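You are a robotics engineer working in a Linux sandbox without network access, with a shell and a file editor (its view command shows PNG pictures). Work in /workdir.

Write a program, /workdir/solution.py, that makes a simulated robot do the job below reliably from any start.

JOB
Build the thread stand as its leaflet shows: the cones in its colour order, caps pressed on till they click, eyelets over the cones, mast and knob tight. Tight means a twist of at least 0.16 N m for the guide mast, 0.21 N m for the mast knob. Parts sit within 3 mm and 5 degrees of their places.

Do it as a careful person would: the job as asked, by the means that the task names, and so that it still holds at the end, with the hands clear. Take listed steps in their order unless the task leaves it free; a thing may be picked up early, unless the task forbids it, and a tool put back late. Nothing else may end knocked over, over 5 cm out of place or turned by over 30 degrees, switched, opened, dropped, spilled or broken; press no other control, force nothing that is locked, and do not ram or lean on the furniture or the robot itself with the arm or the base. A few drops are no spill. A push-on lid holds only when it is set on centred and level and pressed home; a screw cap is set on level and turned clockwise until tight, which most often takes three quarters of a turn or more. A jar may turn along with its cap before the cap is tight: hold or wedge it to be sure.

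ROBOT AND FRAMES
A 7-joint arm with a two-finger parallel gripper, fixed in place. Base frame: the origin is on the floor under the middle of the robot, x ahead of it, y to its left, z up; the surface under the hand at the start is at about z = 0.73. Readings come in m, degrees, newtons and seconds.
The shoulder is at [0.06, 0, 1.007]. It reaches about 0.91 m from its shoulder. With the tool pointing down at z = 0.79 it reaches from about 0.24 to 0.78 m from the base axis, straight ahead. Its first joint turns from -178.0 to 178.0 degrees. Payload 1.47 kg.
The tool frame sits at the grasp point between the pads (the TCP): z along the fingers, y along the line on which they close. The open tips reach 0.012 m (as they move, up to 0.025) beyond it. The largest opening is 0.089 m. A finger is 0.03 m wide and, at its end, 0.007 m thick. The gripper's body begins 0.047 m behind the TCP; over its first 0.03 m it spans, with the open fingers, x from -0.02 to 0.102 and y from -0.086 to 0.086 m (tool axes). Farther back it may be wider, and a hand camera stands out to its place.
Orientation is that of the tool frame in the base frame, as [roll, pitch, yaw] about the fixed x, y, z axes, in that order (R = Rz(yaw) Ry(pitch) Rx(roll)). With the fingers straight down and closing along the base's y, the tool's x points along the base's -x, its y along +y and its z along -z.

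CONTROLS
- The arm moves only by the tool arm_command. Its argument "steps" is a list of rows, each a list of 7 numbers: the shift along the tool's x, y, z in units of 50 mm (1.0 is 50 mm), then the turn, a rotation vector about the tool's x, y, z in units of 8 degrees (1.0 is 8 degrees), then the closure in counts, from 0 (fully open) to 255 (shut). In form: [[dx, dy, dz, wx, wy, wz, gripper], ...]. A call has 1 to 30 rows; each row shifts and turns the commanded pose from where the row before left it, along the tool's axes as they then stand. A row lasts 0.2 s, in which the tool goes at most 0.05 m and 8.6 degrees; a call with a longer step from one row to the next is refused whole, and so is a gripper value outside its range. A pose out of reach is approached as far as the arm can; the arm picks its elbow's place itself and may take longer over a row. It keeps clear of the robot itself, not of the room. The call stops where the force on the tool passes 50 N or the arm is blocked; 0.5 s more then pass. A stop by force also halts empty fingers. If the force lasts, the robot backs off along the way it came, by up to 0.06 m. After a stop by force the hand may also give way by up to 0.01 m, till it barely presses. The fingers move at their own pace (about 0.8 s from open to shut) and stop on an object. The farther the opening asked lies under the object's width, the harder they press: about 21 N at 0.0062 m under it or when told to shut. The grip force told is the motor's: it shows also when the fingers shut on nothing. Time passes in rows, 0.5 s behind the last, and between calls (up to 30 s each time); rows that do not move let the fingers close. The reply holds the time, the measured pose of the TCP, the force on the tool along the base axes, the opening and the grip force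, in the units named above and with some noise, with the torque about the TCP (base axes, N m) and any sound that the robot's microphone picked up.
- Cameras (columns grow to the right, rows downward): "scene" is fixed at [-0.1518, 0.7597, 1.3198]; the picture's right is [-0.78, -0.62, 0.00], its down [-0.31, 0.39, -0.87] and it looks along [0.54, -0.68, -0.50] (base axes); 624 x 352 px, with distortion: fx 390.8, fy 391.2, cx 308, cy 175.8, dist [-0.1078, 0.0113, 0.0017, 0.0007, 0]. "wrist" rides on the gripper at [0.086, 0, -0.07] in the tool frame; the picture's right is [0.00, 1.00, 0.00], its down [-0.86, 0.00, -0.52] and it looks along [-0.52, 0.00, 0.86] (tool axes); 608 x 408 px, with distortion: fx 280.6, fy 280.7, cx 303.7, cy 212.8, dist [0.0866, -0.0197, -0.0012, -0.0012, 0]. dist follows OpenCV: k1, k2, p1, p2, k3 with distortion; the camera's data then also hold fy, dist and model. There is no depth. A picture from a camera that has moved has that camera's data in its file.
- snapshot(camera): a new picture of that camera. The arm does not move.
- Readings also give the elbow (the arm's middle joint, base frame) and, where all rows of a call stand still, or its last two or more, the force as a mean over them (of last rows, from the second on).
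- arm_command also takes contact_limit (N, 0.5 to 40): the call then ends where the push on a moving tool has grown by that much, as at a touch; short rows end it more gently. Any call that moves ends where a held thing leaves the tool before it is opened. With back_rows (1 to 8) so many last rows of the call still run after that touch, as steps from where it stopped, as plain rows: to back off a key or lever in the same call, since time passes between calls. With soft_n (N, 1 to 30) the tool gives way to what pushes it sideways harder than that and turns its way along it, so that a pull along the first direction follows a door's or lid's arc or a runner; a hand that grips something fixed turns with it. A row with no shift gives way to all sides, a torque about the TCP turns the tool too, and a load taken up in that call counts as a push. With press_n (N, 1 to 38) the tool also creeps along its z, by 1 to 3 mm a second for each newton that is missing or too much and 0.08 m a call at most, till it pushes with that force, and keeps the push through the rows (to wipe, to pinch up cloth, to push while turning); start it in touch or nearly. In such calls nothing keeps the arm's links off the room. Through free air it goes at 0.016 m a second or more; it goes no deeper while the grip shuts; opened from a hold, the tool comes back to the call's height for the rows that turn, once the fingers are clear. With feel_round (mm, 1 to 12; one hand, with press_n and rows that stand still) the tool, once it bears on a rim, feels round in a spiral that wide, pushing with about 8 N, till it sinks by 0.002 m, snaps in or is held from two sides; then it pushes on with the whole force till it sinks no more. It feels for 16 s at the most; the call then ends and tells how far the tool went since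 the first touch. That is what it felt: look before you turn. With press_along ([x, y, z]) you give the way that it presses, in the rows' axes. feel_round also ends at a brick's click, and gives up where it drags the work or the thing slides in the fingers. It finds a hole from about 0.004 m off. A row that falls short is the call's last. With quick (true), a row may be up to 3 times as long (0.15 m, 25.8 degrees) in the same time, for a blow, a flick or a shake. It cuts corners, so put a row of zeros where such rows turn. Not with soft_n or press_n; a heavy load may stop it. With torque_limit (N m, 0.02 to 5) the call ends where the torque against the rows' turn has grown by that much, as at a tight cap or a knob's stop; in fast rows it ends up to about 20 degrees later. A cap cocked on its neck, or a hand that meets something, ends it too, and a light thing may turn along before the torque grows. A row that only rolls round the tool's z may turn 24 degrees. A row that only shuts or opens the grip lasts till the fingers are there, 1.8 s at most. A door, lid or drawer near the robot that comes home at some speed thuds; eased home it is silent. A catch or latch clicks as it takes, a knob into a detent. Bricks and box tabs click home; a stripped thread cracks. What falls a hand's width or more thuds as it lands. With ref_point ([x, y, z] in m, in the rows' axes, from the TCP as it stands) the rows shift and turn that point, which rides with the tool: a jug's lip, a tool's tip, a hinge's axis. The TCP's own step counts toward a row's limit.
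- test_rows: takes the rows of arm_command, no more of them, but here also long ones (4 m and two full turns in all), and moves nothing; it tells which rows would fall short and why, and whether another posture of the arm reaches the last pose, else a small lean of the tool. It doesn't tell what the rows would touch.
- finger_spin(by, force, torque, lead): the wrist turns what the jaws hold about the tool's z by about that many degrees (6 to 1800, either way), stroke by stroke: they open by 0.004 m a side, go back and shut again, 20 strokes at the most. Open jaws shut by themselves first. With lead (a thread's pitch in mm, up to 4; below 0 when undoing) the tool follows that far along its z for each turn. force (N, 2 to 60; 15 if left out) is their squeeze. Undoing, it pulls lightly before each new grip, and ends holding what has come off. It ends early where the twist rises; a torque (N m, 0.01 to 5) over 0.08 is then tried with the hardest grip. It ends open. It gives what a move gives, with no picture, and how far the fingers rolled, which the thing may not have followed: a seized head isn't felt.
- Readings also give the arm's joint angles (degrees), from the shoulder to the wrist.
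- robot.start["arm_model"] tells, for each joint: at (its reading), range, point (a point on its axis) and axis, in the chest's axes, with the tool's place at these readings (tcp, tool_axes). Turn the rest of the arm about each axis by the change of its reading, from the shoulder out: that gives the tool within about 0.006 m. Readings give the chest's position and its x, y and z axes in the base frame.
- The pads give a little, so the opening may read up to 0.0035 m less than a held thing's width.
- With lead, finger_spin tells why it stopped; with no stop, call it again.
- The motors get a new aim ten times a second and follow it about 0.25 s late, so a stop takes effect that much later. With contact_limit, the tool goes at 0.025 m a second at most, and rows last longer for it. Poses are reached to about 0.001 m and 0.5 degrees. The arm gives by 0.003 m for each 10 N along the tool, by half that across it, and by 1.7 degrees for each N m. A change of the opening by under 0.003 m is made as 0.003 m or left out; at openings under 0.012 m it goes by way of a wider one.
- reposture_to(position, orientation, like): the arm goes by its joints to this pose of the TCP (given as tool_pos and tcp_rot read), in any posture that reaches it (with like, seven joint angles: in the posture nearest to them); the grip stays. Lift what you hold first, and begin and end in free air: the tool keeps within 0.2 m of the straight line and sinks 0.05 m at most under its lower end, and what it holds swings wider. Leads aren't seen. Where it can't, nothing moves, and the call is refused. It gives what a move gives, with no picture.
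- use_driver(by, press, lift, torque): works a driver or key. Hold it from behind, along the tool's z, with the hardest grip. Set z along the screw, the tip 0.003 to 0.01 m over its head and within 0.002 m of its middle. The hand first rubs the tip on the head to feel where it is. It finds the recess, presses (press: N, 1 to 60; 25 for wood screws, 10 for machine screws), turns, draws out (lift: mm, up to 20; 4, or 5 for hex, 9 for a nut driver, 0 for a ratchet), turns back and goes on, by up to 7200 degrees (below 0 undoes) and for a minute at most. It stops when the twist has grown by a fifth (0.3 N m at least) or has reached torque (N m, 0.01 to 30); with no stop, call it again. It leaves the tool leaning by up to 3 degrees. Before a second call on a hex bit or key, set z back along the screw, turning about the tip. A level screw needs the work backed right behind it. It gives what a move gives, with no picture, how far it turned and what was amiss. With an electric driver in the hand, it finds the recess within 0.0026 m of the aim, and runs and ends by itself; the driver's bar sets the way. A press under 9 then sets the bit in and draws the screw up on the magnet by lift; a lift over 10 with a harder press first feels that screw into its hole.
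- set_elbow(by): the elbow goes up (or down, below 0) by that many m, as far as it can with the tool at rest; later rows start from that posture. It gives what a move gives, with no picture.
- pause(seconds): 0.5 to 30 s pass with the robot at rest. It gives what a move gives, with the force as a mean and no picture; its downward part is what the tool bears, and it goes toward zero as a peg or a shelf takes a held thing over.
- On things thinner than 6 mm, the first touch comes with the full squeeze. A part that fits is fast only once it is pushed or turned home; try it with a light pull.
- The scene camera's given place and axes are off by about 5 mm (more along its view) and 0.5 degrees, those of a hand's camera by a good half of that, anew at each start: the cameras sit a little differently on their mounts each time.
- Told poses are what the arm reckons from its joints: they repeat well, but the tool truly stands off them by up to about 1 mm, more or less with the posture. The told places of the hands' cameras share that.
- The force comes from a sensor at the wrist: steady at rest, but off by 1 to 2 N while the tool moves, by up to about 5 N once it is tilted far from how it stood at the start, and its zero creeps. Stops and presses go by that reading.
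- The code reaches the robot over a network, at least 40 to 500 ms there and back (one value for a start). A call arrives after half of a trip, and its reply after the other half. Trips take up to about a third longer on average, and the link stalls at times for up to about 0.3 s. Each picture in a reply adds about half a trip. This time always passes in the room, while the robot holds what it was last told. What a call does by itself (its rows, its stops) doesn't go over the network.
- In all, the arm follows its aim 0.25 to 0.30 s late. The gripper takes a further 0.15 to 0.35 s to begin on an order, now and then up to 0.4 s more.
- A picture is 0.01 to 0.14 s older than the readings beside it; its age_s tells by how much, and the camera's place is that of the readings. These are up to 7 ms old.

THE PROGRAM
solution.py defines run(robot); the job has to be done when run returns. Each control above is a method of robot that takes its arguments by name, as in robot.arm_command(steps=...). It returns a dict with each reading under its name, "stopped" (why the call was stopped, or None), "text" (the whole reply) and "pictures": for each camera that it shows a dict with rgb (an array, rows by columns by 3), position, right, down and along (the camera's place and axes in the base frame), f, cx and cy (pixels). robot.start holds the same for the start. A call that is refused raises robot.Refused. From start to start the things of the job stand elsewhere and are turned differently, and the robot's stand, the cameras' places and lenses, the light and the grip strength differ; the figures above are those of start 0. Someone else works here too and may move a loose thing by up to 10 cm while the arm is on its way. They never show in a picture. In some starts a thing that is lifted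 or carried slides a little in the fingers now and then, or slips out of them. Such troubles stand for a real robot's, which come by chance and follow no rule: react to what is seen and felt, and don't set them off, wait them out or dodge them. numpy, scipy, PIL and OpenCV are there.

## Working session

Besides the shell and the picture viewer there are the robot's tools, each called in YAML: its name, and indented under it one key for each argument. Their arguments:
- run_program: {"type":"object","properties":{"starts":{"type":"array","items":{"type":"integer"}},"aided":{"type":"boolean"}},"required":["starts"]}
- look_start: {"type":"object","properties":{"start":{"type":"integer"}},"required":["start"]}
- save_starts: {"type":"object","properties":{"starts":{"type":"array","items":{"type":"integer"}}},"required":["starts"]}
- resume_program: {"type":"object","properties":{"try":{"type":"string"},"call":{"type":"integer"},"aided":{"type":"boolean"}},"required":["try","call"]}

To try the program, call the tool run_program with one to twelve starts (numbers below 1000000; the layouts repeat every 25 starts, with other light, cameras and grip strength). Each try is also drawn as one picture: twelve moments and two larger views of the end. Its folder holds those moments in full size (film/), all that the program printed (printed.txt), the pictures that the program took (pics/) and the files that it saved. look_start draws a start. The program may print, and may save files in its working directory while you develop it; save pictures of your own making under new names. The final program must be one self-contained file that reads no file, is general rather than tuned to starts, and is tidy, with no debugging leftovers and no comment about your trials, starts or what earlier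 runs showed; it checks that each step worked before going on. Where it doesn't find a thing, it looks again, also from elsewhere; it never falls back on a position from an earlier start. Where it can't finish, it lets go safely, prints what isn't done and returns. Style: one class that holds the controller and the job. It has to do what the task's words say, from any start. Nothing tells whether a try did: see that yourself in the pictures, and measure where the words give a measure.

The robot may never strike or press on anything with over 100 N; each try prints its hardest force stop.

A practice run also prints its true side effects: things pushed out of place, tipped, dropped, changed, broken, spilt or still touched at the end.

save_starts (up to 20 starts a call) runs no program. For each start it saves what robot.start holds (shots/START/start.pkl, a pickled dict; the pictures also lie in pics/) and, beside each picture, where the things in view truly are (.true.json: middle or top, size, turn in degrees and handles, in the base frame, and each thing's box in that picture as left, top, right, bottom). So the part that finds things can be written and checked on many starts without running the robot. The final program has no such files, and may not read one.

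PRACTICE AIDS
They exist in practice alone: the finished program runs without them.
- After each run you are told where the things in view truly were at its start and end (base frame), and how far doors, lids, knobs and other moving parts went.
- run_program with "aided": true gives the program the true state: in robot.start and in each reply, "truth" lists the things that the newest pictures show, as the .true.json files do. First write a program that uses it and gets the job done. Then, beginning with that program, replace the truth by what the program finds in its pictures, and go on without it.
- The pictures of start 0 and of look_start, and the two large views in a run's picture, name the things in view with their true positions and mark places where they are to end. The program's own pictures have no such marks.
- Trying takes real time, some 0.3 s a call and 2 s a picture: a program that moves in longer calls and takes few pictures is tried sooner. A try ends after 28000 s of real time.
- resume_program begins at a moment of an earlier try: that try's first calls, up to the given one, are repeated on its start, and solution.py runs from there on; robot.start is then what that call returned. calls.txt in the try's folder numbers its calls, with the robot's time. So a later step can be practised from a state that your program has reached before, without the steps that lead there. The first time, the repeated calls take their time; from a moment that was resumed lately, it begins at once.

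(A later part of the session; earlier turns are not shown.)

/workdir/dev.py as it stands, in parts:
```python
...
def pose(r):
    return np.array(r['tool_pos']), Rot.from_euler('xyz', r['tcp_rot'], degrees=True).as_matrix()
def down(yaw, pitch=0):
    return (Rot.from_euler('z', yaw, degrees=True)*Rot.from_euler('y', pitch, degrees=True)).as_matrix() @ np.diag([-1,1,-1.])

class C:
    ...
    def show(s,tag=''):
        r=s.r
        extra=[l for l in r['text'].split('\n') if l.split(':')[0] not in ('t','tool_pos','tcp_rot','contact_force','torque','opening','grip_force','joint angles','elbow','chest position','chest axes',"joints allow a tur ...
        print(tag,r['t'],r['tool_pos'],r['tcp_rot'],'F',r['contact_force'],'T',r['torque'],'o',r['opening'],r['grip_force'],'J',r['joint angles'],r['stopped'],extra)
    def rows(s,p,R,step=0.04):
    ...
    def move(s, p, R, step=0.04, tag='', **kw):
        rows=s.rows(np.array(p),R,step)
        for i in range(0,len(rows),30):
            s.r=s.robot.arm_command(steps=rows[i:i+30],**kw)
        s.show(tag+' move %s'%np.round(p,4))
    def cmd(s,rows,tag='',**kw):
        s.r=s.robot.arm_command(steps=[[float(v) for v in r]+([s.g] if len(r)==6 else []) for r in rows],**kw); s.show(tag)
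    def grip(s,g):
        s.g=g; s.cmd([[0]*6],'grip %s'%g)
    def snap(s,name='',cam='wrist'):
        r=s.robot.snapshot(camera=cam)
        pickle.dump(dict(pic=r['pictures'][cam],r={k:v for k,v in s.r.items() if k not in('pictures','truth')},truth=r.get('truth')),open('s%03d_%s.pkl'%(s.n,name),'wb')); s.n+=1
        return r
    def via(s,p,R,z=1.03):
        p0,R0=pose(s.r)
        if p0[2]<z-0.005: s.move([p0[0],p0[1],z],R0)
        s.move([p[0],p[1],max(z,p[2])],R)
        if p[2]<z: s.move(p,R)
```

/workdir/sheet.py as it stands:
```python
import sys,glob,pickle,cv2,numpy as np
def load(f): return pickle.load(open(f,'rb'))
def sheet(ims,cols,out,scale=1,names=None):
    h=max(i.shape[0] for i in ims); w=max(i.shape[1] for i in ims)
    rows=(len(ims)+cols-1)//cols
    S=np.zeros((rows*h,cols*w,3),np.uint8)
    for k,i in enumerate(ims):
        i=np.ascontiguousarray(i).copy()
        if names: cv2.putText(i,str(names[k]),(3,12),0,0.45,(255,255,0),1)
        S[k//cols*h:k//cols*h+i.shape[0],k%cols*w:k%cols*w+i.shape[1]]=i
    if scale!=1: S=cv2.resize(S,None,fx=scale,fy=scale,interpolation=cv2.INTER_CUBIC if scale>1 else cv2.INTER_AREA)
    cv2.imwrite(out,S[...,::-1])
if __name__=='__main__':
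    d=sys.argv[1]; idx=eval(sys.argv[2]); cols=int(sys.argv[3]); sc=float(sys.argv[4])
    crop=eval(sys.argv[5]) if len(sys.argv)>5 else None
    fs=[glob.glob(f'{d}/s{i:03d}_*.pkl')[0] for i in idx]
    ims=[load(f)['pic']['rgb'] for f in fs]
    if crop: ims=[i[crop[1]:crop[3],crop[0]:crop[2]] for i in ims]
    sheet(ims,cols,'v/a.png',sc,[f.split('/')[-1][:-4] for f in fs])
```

View /workdir/v/a.png

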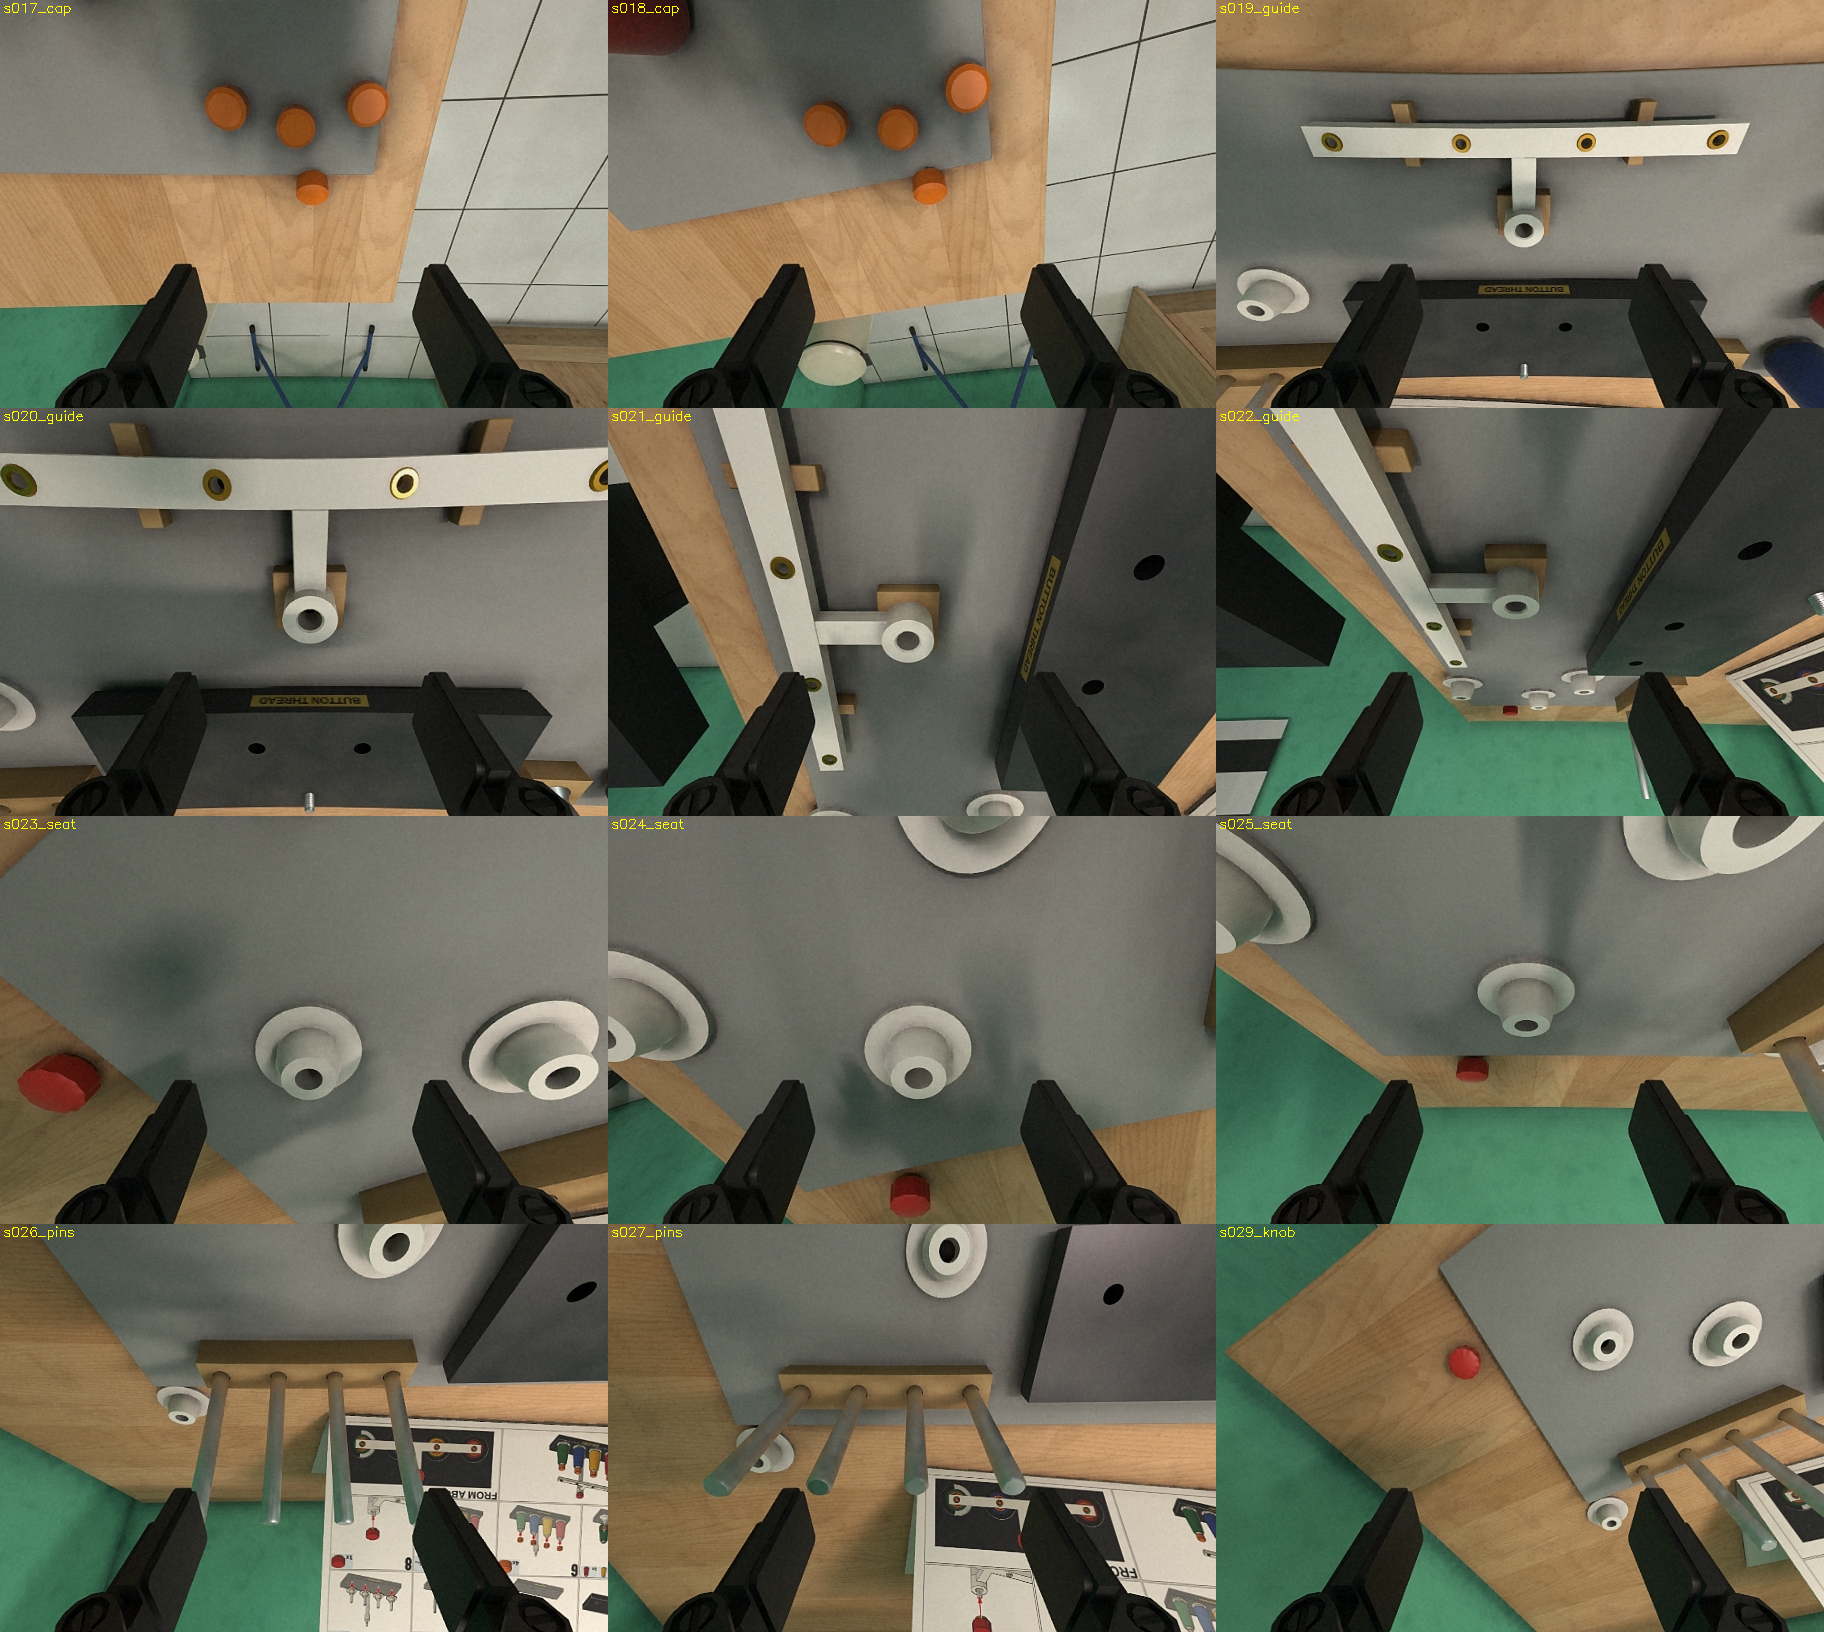

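```bash
cd /workdir && cut -c1-230 runs/005_start0/printed.txt | sed -n 18,36p; cat > vis.py <<'EOF'
import numpy as np, cv2, pickle, glob
from scipy.spatial.transform import Rotation as Rot
from scipy.optimize import least_squares
class View:
    def __init__(s,d):
        p=d['pic']; r=d['r']
        s.rgb=p['rgb']; s.img=p['rgb'].astype(np.float32)
        s.c0=np.array(p['position']); A=np.array([p['right'],p['down'],p['along']]); u,_,v=np.linalg.svd(A); s.A0=u@v
        s.K=np.array([[p['f'],0,p['cx']],[0,p['fy'],p['cy']],[0,0,1]]); s.dist=np.array(p['dist'],float)
        s.p=np.array(r['tool_pos']); s.R=Rot.from_euler('xyz',r['tcp_rot'],degrees=True).as_matrix()
        s.mount(np.zeros(6))
    def mount(s,m):
        s.c=s.c0+s.A0.T@m[:3]; s.A=Rot.from_rotvec(m[3:6]).as_matrix()@s.A0
    def project(s,P):
        q=(np.asarray(P)-s.c)@s.A.T; x=q[...,0]/q[...,2]; y=q[...,1]/q[...,2]
        k1,k2,p1,p2,k3=s.dist; r=x*x+y*y; g=1+r*(k1+r*(k2+r*k3))
        return np.stack([s.K[0,0]*(x*g+2*p1*x*y+p2*(r+2*x*x))+s.K[0,2], s.K[1,1]*(y*g+p1*(r+2*y*y)+2*p2*x*y)+s.K[1,2]],-1)
    def ray(s,uv):
        uv=np.asarray(uv,float); n=cv2.undistortPointsIter(uv.reshape(-1,1,2),s.K,s.dist,None,None,(3,20,1e-9)).reshape(-1,2)
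        return (np.c_[n,np.ones(len(n))]@s.A).reshape(uv.shape[:-1]+(3,))
    def onz(s,uv,z):
        d=s.ray(uv); return s.c+d*((z-s.c[2])/d[...,2])[...,None]
    def sample(s,uv):
        uv=uv.astype(np.float32); return cv2.remap(s.img,uv[...,0],uv[...,1],cv2.INTER_CUBIC,borderMode=cv2.BORDER_REPLICATE)
    def patch(s,o,ex,ey,xs,ys):
        P=np.array(o)+xs[None,:,None]*np.array(ex)+ys[:,None,None]*np.array(ey)
        return s.sample(s.project(P)).clip(0,255).astype(np.uint8)
def views(d):
    return [View(pickle.load(open(f,'rb'))) for f in sorted(glob.glob(d+'/s[0-9]*.pkl'))]
def circ(c,r,n=32):
    t=np.arange(n)*2*np.pi/n; return np.array(c)+r*np.c_[np.cos(t),np.sin(t),0*t]
def edges(v,P,P2,rng,sign=0):
    uv=v.project(P); t=v.project(P2)-uv; t/=np.linalg.norm(t,axis=1)[:,None]; n=np.c_[t[:,1],-t[:,0]]
    s=np.arange(-rng-1,rng+1.01,0.25)
    prof=sum(v.sample(uv[:,None]+s[None,:,None]*n[:,None]+k*t[:,None]) for k in (-.7,0,.7))/3
    d=prof[:,4:]-prof[:,:-4]; s=s[2:-2]
    m=np.linalg.norm(d,axis=2) if sign==0 else sign*d.sum(2)
    i=m[:,1:-1].argmax(1)+1; k=np.arange(len(P)); a,b,c=m[k,i-1],m[k,i],m[k,i+1]
    off=s[i]+0.25*np.clip(0.5*(a-c)/np.minimum(a-2*b+c,-1e-6),-1,1)
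    return uv+off[:,None]*n,n,b
EOF
cat > cal0.py <<'EOF'
from vis import *
V=views('runs/005_start0')
use=[0,1,2,3,4,5,6,7,8,11,12,19,20,21,22,26,27]
# initial hole places
v=V[5]; print(v.onz(np.array([[160,162],[282,163],[403,162],[534,160],[338,240]]),0.765))
v=V[6]; print(v.onz(np.array([[209,88],[409,87]]),0.765))
x=np.r_[np.zeros(6),0.510,0.05,0.763,0,0.072,0.0063]
def holes(x):
    return [np.array([x[6]-np.sin(x[9])*k*x[10],x[7]+np.cos(x[9])*k*x[10],x[8]]) for k in (-1.5,-.5,.5,1.5)]
obs=[]
for i in use:
    v=V[i]; g=v.img.mean(2)
    for k,h in enumerate(holes(x)):
        uv=v.project(h)
        if not(15<uv[0]<590 and 15<uv[1]<(255 if abs(uv[0]-304)>90 else 390)): continue
        if (h-v.c)@v.A[2]<0.03: continue
        u,w=uv.astype(int); r=25
        sub=cv2.GaussianBlur(g,(0,0),1)[max(0,w-r):w+r,max(0,u-r):u+r]
        m=sub<sub.min()+0.3*(np.median(sub)-sub.min())
        n,l,st,ce=cv2.connectedComponentsWithStats(m.astype(np.uint8)); j=l.flat[sub.argmin()]
        obs.append((i,k,ce[j]+[max(0,u-r),max(0,w-r)]))
def res(x):
    H=holes(x); o=[]
    for i,k,uv in obs:
        V[i].mount(x[:6]); o.append(V[i].project(H[k])-uv)
    return np.concatenate(o)
x=least_squares(res,x,loss='cauchy',x_scale=1e-3).x; r=res(x).reshape(-1,2); print(x.round(4),np.abs(r).mean())
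obs=[o for o,e in zip(obs,r) if np.linalg.norm(e)<4]
for rng in (3,2,1.5):
    E=[]
    for i,k,_ in obs:
        V[i].mount(x[:6]); P=circ(holes(x)[k],x[11]); uv,n,b=edges(V[i],P,P+(np.roll(P,-1,0)-np.roll(P,1,0))*0.05,rng); E.append((i,k,uv,n))
    def res2(x):
        H=holes(x); o=[]
        for i,k,uv,n in E:
            V[i].mount(x[:6]); o.append(((V[i].project(circ(H[k],x[11]))-uv)*n).sum(1))
        return np.concatenate(o)
    x=least_squares(res2,x,loss='cauchy',f_scale=0.5,x_scale=1e-3).x; print((x*1000).round(2),np.degrees(x[3:6]),np.abs(res2(x)).mean())
for (i,k,uv,n),r in zip(E,res2(x).reshape(len(E),-1)):
    print((i,k),np.linalg.lstsq(n,r,rcond=None)[0].round(2),end=' ')
np.save('m0.npy',x[:6])
EOF
python3 cal0.py
```

```text
 move [0.565 0.24  0.99 ] 49.1 [0.5646, 0.2402, 0.9897] [-180.0, 0.0, -119.9] F [0.0, 0.4, 0.1] T [-0.03, 0.0, 0.0] o 0.0889 0.2 J [152.7, -73.9, -71.1, 86.6, -74.2, 109.0, -175.5] None []
 move [0.5646 0.2402 1.03  ] 50.7 [0.5642, 0.2403, 1.0299] [-180.0, 0.0, -120.1] F [0.2, 0.3, 0.0] T [-0.04, 0.04, -0.01] o 0.0889 0.1 J [158.8, -77.4, -61.3, 80.3, -81.0, 119.9, -175.2] None []
 move [0.383 0.305 1.03 ] 53.2 [0.3834, 0.3042, 1.0288] [-179.9, 0.3, -180.0] F [0.3, 0.0, 0.0] T [0.0, 0.04, 0.0] o 0.0889 0.0 J [155.3, -75.2, -58.7, 107.8, -64.7, 113.7, -87.4] None []
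 move [0.383 0.305 0.87 ] 55.0 [0.3827, 0.3056, 0.87] [179.8, -0.2, -179.9] F [0.3, 0.1, 0.0] T [-0.02, 0.04, 0.0] o 0.0889 0.0 J [149.2, -88.8, -73.8, 123.7, -79.7, 102.5, -85.9] None []
 move [0.3827 0.3056 0.9   ] 56.4 [0.383, 0.3054, 0.9007] [179.8, -0.1, -179.9] F [0.4, -0.1, 0.2] T [0.0, 0.06, -0.01] o 0.0889 0.0 J [149.9, -86.0, -70.5, 121.7, -75.9, 104.0, -86.0] None []
 move [0.383 0.305 0.9  ] 59.6 [0.3827, 0.3056, 0.899] [179.7, -0.2, -90.1] F [0.0, -0.1, 0.2] T [0.02, 0.01, 0.0] o 0.0889 0.0 J [152.7, -92.3, -67.7, 121.1, -79.8, 110.4, -174.7] None []
 move [0.383 0.305 0.87 ] 60.7 [0.3832, 0.3048, 0.8697] [-179.9, 0.0, -90.2] F [0.1, -0.1, 0.3] T [0.02, 0.01, 0.0] o 0.0889 0.0 J [151.1, -94.8, -71.0, 123.6, -83.4, 108.5, -174.9] None []
 move [0.3832 0.3048 0.9   ] 62.1 [0.3827, 0.3044, 0.9] [-179.8, 0.1, -90.2] F [0.1, 0.1, 0.1] T [-0.02, 0.02, -0.01] o 0.0889 0.1 J [152.0, -91.8, -67.8, 121.7, -79.6, 109.7, -174.6] None []
 move [0.383 0.24  0.9  ] 63.1 [0.383, 0.2926, 0.9009] [-179.7, 5.9, -90.1] F [-0.1, 0.1, 0.4] T [-0.01, -0.01, 0.0] o 0.0889 0.0 J [154.2, -111.2, -57.7, 126.8, -90.3, 122.2, -175.3] None ['out of reach, approached as far as the 
 move [0.383 0.24  0.87 ] 64.2 [0.3823, 0.2925, 0.9002] [180.0, 5.9, -90.1] F [-0.1, -0.1, 0.2] T [0.01, -0.01, 0.0] o 0.0889 0.0 J [153.6, -110.4, -58.4, 126.8, -89.6, 121.2, -175.3] None ['out of reach, approached as far as the 
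 move [0.342 0.481 0.9  ] 66.8 [0.3464, 0.4602, 0.8999] [-179.8, 0.7, -90.2] F [0.5, -0.1, 0.0] T [0.01, 0.07, 0.0] o 0.0889 0.1 J [175.5, -57.8, -93.0, 102.5, -59.2, 80.2, -175.2] None ['out of reach, approached as far as the arm
 move [0.342 0.481 0.79 ] 67.8 [0.346, 0.4608, 0.8873] [-179.8, 0.7, -90.1] F [0.2, 0.0, 0.2] T [0.0, 0.03, 0.0] o 0.0889 0.1 J [175.7, -57.7, -94.7, 103.4, -59.3, 78.2, -175.2] None ['out of reach, approached as far as the arm ca
 move [0.342 0.481 0.85 ] 69.4 [0.3482, 0.4618, 0.884] [-179.8, 1.4, -98.7] F [0.1, -0.1, 0.2] T [0.02, 0.02, 0.0] o 0.0889 0.1 J [175.3, -66.2, -89.3, 103.0, -67.2, 84.1, -163.7] None ['out of reach, approached as far as the arm 
 move [0.342 0.481 0.79 ] 70.5 [0.3494, 0.4626, 0.8792] [-179.8, 1.3, -102.6] F [0.2, 0.0, 0.2] T [0.0, 0.03, 0.0] o 0.0889 0.0 J [175.6, -67.3, -89.3, 102.9, -68.3, 84.4, -159.6] None ['out of reach, approached as far as the arm 
 move [0.3494 0.4626 0.95  ] 72.1 [0.3501, 0.461, 0.9502] [-179.7, 1.4, -102.6] F [0.4, -0.1, 0.0] T [0.01, 0.05, 0.01] o 0.0889 0.0 J [175.3, -57.2, -87.6, 98.2, -57.8, 86.4, -163.8] None []
 move [0.36 0.05 0.95] 75.3 [0.3595, 0.0499, 0.9497] [179.7, -0.3, -179.8] F [0.3, 0.4, 0.1] T [-0.06, 0.04, 0.0] o 0.0889 0.0 J [87.5, -72.4, -55.6, 144.0, -51.6, 94.0, -121.9] None []
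 move [0.36 0.05 0.86] 76.7 [0.3604, 0.0507, 0.8595] [-179.9, 0.0, 179.8] F [0.2, 0.1, 0.1] T [-0.01, 0.03, 0.0] o 0.0889 0.1 J [86.1, -73.5, -69.9, 152.4, -64.9, 84.5, -119.6] None []
 move [0.4  0.05 0.82] 78.4 [0.4006, 0.0497, 0.8193] [-179.9, 0.0, 179.8] F [0.3, 0.1, 0.2] T [-0.01, 0.05, 0.0] o 0.0889 0.0 J [93.1, -71.9, -81.2, 146.9, -72.9, 79.7, -120.0] None []
 move [0.39 0.05 0.82] 82.0 [0.39, 0.0495, 0.8212] [180.0, 0.0, 90.1] F [0.2, 0.0, 0.3] T [0.0, 0.03, -0.01] o 0.0889 0.0 J [88.8, -60.7, -80.3, 149.6, -66.4, 69.6, -33.5] None []
[[ 0.49801447 -0.05910291  0.765     ]
 [ 0.49793242  0.01528648  0.765     ]
 [ 0.49757302  0.08981576  0.765     ]
 [ 0.4974757   0.1652958   0.765     ]
 [ 0.55726115  0.0537256   0.765     ]]
[[0.49914258 0.01506368 0.765     ]
 [0.49906318 0.08938821 0.765     ]]
[-1.000e-03 -3.000e-04 -4.300e-03  5.000e-03  6.500e-03 -2.800e-03
  4.980e-01  5.070e-02  7.654e-01 -0.000e+00  7.600e-02  6.300e-03] 2.683457476598069
[-1.2700e+00 -5.9000e-01 -3.8800e+00  3.6700e+00  6.3800e+00 -1.9500e+00
  4.9744e+02  5.0360e+01  7.6485e+02  1.4300e+00  7.6060e+01  6.0700e+00] [ 0.21009903  0.36550048 -0.11183035] 0.17407893046525932
[-1.2800e+00 -5.7000e-01 -3.9100e+00  3.6500e+00  6.3400e+00 -1.9500e+00
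  4.9744e+02  5.0360e+01  7.6488e+02  1.4200e+00  7.6060e+01  6.0800e+00] [ 0.20920453  0.36334105 -0.11187262] 0.17134267864634634
[-1.2800e+00 -5.7000e-01 -3.9100e+00  3.6600e+00  6.3400e+00 -1.9500e+00
  4.9744e+02  5.0360e+01  7.6487e+02  1.4200e+00  7.6060e+01  6.0800e+00] [ 0.20942856  0.36339043 -0.11165907] 0.17140127145306402
(0, 0) [-0.22  0.26] (0, 1) [-0.1   0.33] (0, 2) [0.1  0.34] (0, 3) [0.12 0.47] (1, 0) [-0.19  0.03] (1, 1) [-0.01  0.16] (1, 2) [ 0.07 -0.03] (1, 3) [0.11 0.09] (2, 0) [0.2  0.08] (2, 1) [0.12 0.02] (2, 2) [ 0.07 -0.01] (2, 3) [-0.01 -0.15] (3, 0) [-0.12 -0.1 ] (3, 1) [-0.01 -0.01] (3, 2) [ 0.14 -0.  ] (3, 3) [ 0.19 -0.1 ] (4, 0) [0.13 0.1 ] (4, 1) [0.03 0.02] (4, 2) [ 0.05 -0.06] (4, 3) [-0.07 -0.22] (5, 0) [0.04 0.16] (5, 1) [-0.08  0.03] (5, 2) [-0.21 -0.02] (5, 3) [-0.47 -0.03] (7, 0) [-0.   -0.18] (7, 1) [ 0.23 -0.37] (8, 1) [0.57 0.93] (12, 1) [-0.19 -0.06] (12, 2) [-0.06 -0.1 ] (12, 3) [ 0.06 -0.02] (19, 1) [ 0.   -0.01] (19, 2) [ 0.03 -0.08] (20, 1) [-0.04 -0.15] (20, 2) [-0.12 -0.21] (22, 0) [-0.27  0.3 ] (22, 1) [-0.6   0.21] (26, 0) [ 0.55 -0.2 ] (27, 0) [ 0.17 -0.11] 
```

```bash
cd /workdir && cat > meas.py <<'EOF'
from vis import *
from sheet import sheet
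V=views('runs/005_start0'); m=np.load('m0.npy')
for v in V: v.mount(m)
def side(v,xy,z0,z1,w,s=0.00025):
    o=np.array([xy[0],xy[1],0.]); d=o-v.c; d[2]=0; d/=np.linalg.norm(d); ex=np.array([d[1],-d[0],0])
    xs=np.arange(-w,w,s); zs=np.arange(z1,z0,-s)
    im=np.ascontiguousarray(v.patch(o,ex,[0,0,1],xs,zs))
    for z in np.arange(np.ceil(z0*100)/100,z1,0.01):
        y=int((z1-z)/s); cv2.line(im,(0,y),(12,y),(0,255,255)); cv2.line(im,(len(xs)//2-3,y),(len(xs)//2+3,y),(255,0,255)); cv2.putText(im,'%d'%round(z*1000),(14,y+4),0,0.35,(0,255,255))
    for x in np.arange(-np.floor(w*100)/100,w,0.01):
        u=int((x+w)/s); cv2.line(im,(u,0),(u,8),(0,255,255))
    return im
# mast xy by triangulating
def tri(obs):
    A=np.zeros((3,3));b=np.zeros(3)
    for i,uv in obs:
        d=V[i].ray(np.array(uv,float)); d/=np.linalg.norm(d); M=np.eye(3)-np.outer(d,d); A+=M;b+=M@V[i].c
    return np.linalg.solve(A,b)
print('mast top',tri([(9,(952-608,693-408)),(10,(1565-1216,797-408)),(12,(936-608,1055-816)),(13,(1535-1216,1069-816))]))
print('stud top',tri([(6,(918-608,232)),(8,(310,601-408)),(7,(1608-1216,226)),(5,(338,248))]))
mt=tri([(9,(952-608,693-408)),(10,(1565-1216,797-408)),(12,(936-608,1055-816)),(13,(1535-1216,1069-816))])
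a=side(V[10],mt,0.73,0.97,0.03)
b=side(V[16],(0.383,0.305),0.72,0.86,0.04); b=side(V[10],(0.478,0.33),0.72,0.86,0.04)
c=side(V[25],(0.416,-0.272),0.71,0.79,0.04)
d=side(V[22],(0.358+0.0275,0.05),0.72,0.79,0.04)
e=side(V[7],(0.5575,0.0503),0.75,0.79,0.04)
f=side(V[26],(0.565,-0.197),0.72,0.90,0.02)
print('knob',tri([(23,(55,1088-816)),(24,(910-608,1202-816)),(29,(1463-1216,1363-1224))]))
k=side(V[23],tri([(23,(55,1088-816)),(24,(910-608,1202-816)),(29,(1463-1216,1363-1224))]),0.71,0.77,0.04)
g=side(V[15],(0.403,0.414),0.72,0.78,0.04)
def pad(i,h): return np.vstack([i,np.zeros((h-len(i),i.shape[1],3),np.uint8)])
H=len(a)
cv2.imwrite('v/a.png',np.hstack([a,pad(np.vstack([b,c]),H),pad(np.vstack([d,e,k,g]),H),pad(f,H)])[...,::-1])
EOF
python3 meas.py
```

```text
mast top [0.56431832 0.2500223  0.9446463 ]
stud top [0.55767983 0.05054432 0.7753304 ]
knob [ 0.36644863 -0.39867323  0.74674073]
```

View /workdir/v/a.png

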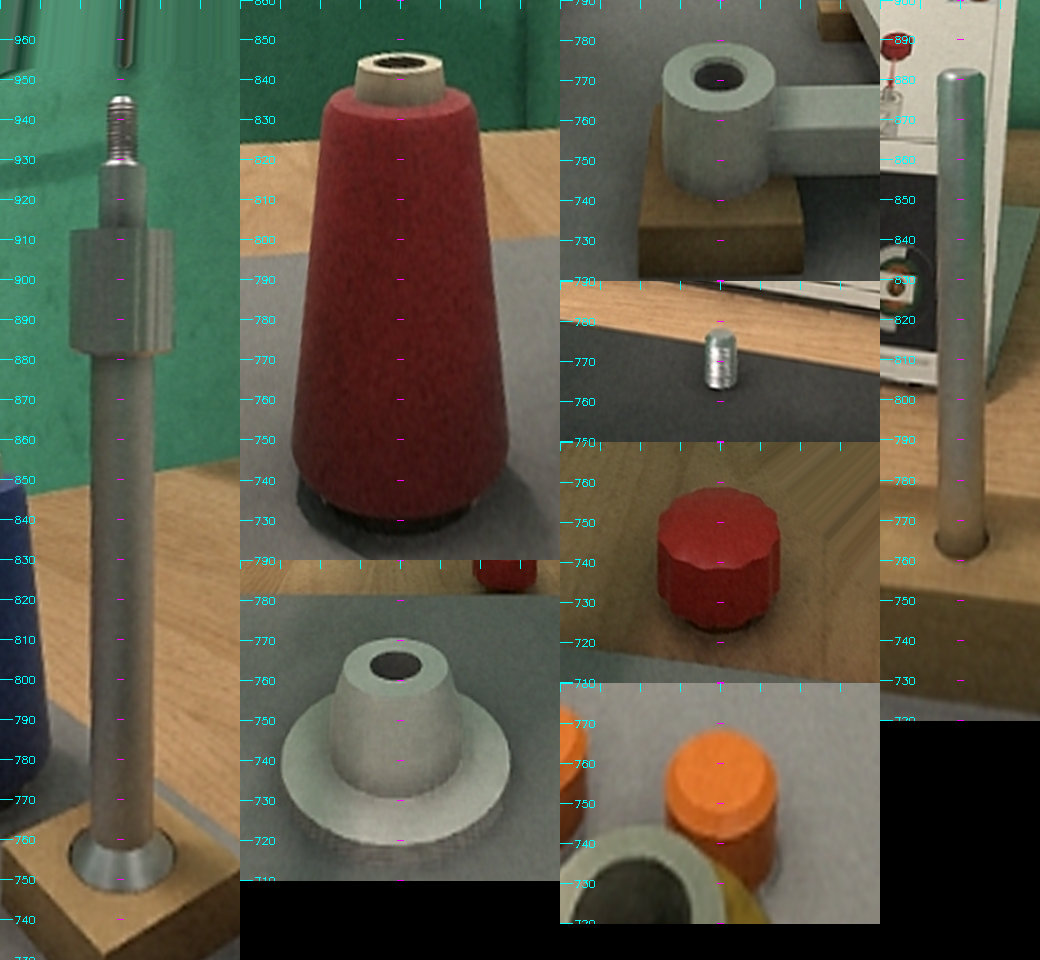

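```bash
cd /workdir
cat > solution.py <<'EOF'
import sys; sys.path.insert(0,'/workdir')
from dev import *
def run(robot):
    c=C(robot)
    c.move([0.45,0.15,1.03],down(-40))
    for k in range(2): c.cmd([[0]*6],'still')
    for k in range(4): c.cmd([[0.006,0,0,0,0,0]],'0.3mm')
    for k in range(3): c.move([0.45,0.15,1.03],down(-40))
    for g in (30,60,90,120,150,180,210,230,245,255):
        c.grip(g); c.snap('g%d'%g)
    # tip reach on base top (0.765)
    for g in (255,170,100,0):
        c.grip(g)
        c.move([0.525,0.05,0.80],down(-80))
        c.move([0.525,0.05,0.76],down(-80),step=0.002,contact_limit=3,tag='touch')
        c.cmd([[0]*6]*2,'still')
        c.move([0.525,0.05,0.80],down(-80))
    # palm depth on mast top (0.945)
    c.grip(130)
    c.via([0.5645,0.25,0.93],down(-30))
    c.move([0.5645,0.25,0.86],down(-30),step=0.003,contact_limit=3,tag='palm')
    c.snap('palm')
    c.move([0.5645,0.25,0.912],down(-30))
    c.grip(255); c.snap('held')
    c.move([0.5645,0.25,0.97],down(-30)); c.snap('held')
    c.move([0.5575,0.0504,0.955],down(-45)); c.snap('over'); c.snap('over','scene')
    c.move([0.5575,0.0504,0.92],down(-45),step=0.002,contact_limit=3,tag='stud'); c.snap('on')
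    c.cmd([[0]*6]*3,'feel',press_n=10,feel_round=4); c.snap('on')
    c.r=robot.finger_spin(by=720,force=20,torque=0.25,lead=1.25); c.show('spin')
    c.snap('spun')
    c.r=robot.finger_spin(by=1800,force=20,torque=0.25,lead=1.25); c.show('spin')
    c.snap('spun')
EOF
cat >> dev.py <<'EOF'
import builtins
_log=open('log.txt','w')
def print(*a,**k):
    builtins.print(*a,file=_log,flush=True,**k)
EOF
sed -i "s/print(tag,r\['t'\],r\['tool_pos'\]/print(tag,r['t'],(np.array(r['tool_pos'])*1000).round(1).tolist()/; s/'J',r\['joint angles'\]/'J',[int(j) for j in r['joint angles']]/" dev.py
```

```text
(no output)
```

run_program:
  starts: [0]
  aided: true

```text
start 0: the program ran to its end; ended at 195 s after 72 calls; force stops 0; side effects: none; picture: runs/006_start0/film.png
truly, at the start (base frame, m): spool pin middle [0.565, -0.151, 0.81], turned -90.0 degrees; cone seat middle [0.47, -0.175, 0.751], turned -90.0 degrees; red thread cone middle [0.478, 0.33, 0.791], turned 125.0 degrees; spool pin middle [0.565, -0.197, 0.81], turned -90.0 degrees; cone seat middle [0.416, -0.272, 0.751], turned 50.0 degrees; yellow thread cone middle [0.383, 0.305, 0.791], turned -105.0 degrees; spool pin middle [0.565, -0.243, 0.81], turned -90.0 degrees; cone seat middle [0.304, -0.206, 0.751], turned -39.0 degrees; blue thread cone middle [0.56, 0.325, 0.791], turned -90.0 degrees; spool pin middle [0.565, -0.289, 0.81], turned -90.0 degrees; cone seat middle [0.643, -0.353, 0.742], turned 85.0 degrees; green thread cone middle [0.298, 0.288, 0.791], turned 5.0 degrees; thread guide middle [0.358, 0.05, 0.761], turned -90.0 degrees; spool cap middle [0.342, 0.481, 0.744], turned 133.0 degrees; spool cap middle [0.403, 0.414, 0.748], turned 8.0 degrees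; spool cap middle [0.305, 0.412, 0.748], turned -52.0 degrees
truly, at the end (base frame, m): spool pin middle [0.565, -0.151, 0.81], turned -90.0 degrees; cone seat middle [0.47, -0.175, 0.751], turned -90.0 degrees; red thread cone middle [0.478, 0.33, 0.791], turned 125.0 degrees; spool pin middle [0.565, -0.197, 0.81], turned -90.0 degrees; cone seat middle [0.416, -0.272, 0.751], turned 50.0 degrees; yellow thread cone middle [0.383, 0.305, 0.791], turned -105.0 degrees; spool pin middle [0.565, -0.243, 0.81], turned -90.0 degrees; cone seat middle [0.304, -0.206, 0.751], turned -39.0 degrees; blue thread cone middle [0.56, 0.325, 0.791], turned -90.0 degrees; spool pin middle [0.565, -0.289, 0.81], turned -90.0 degrees; cone seat middle [0.643, -0.353, 0.742], turned 85.0 degrees; green thread cone middle [0.298, 0.288, 0.791], turned 5.0 degrees; thread guide middle [0.358, 0.05, 0.761], turned -90.0 degrees; spool cap middle [0.343, 0.481, 0.744], turned 133.0 degrees; spool cap middle [0.403, 0.414, 0.748], turned 8.0 degrees; spool cap middle [0.305, 0.412, 0.748], turned -52.0 degrees
```

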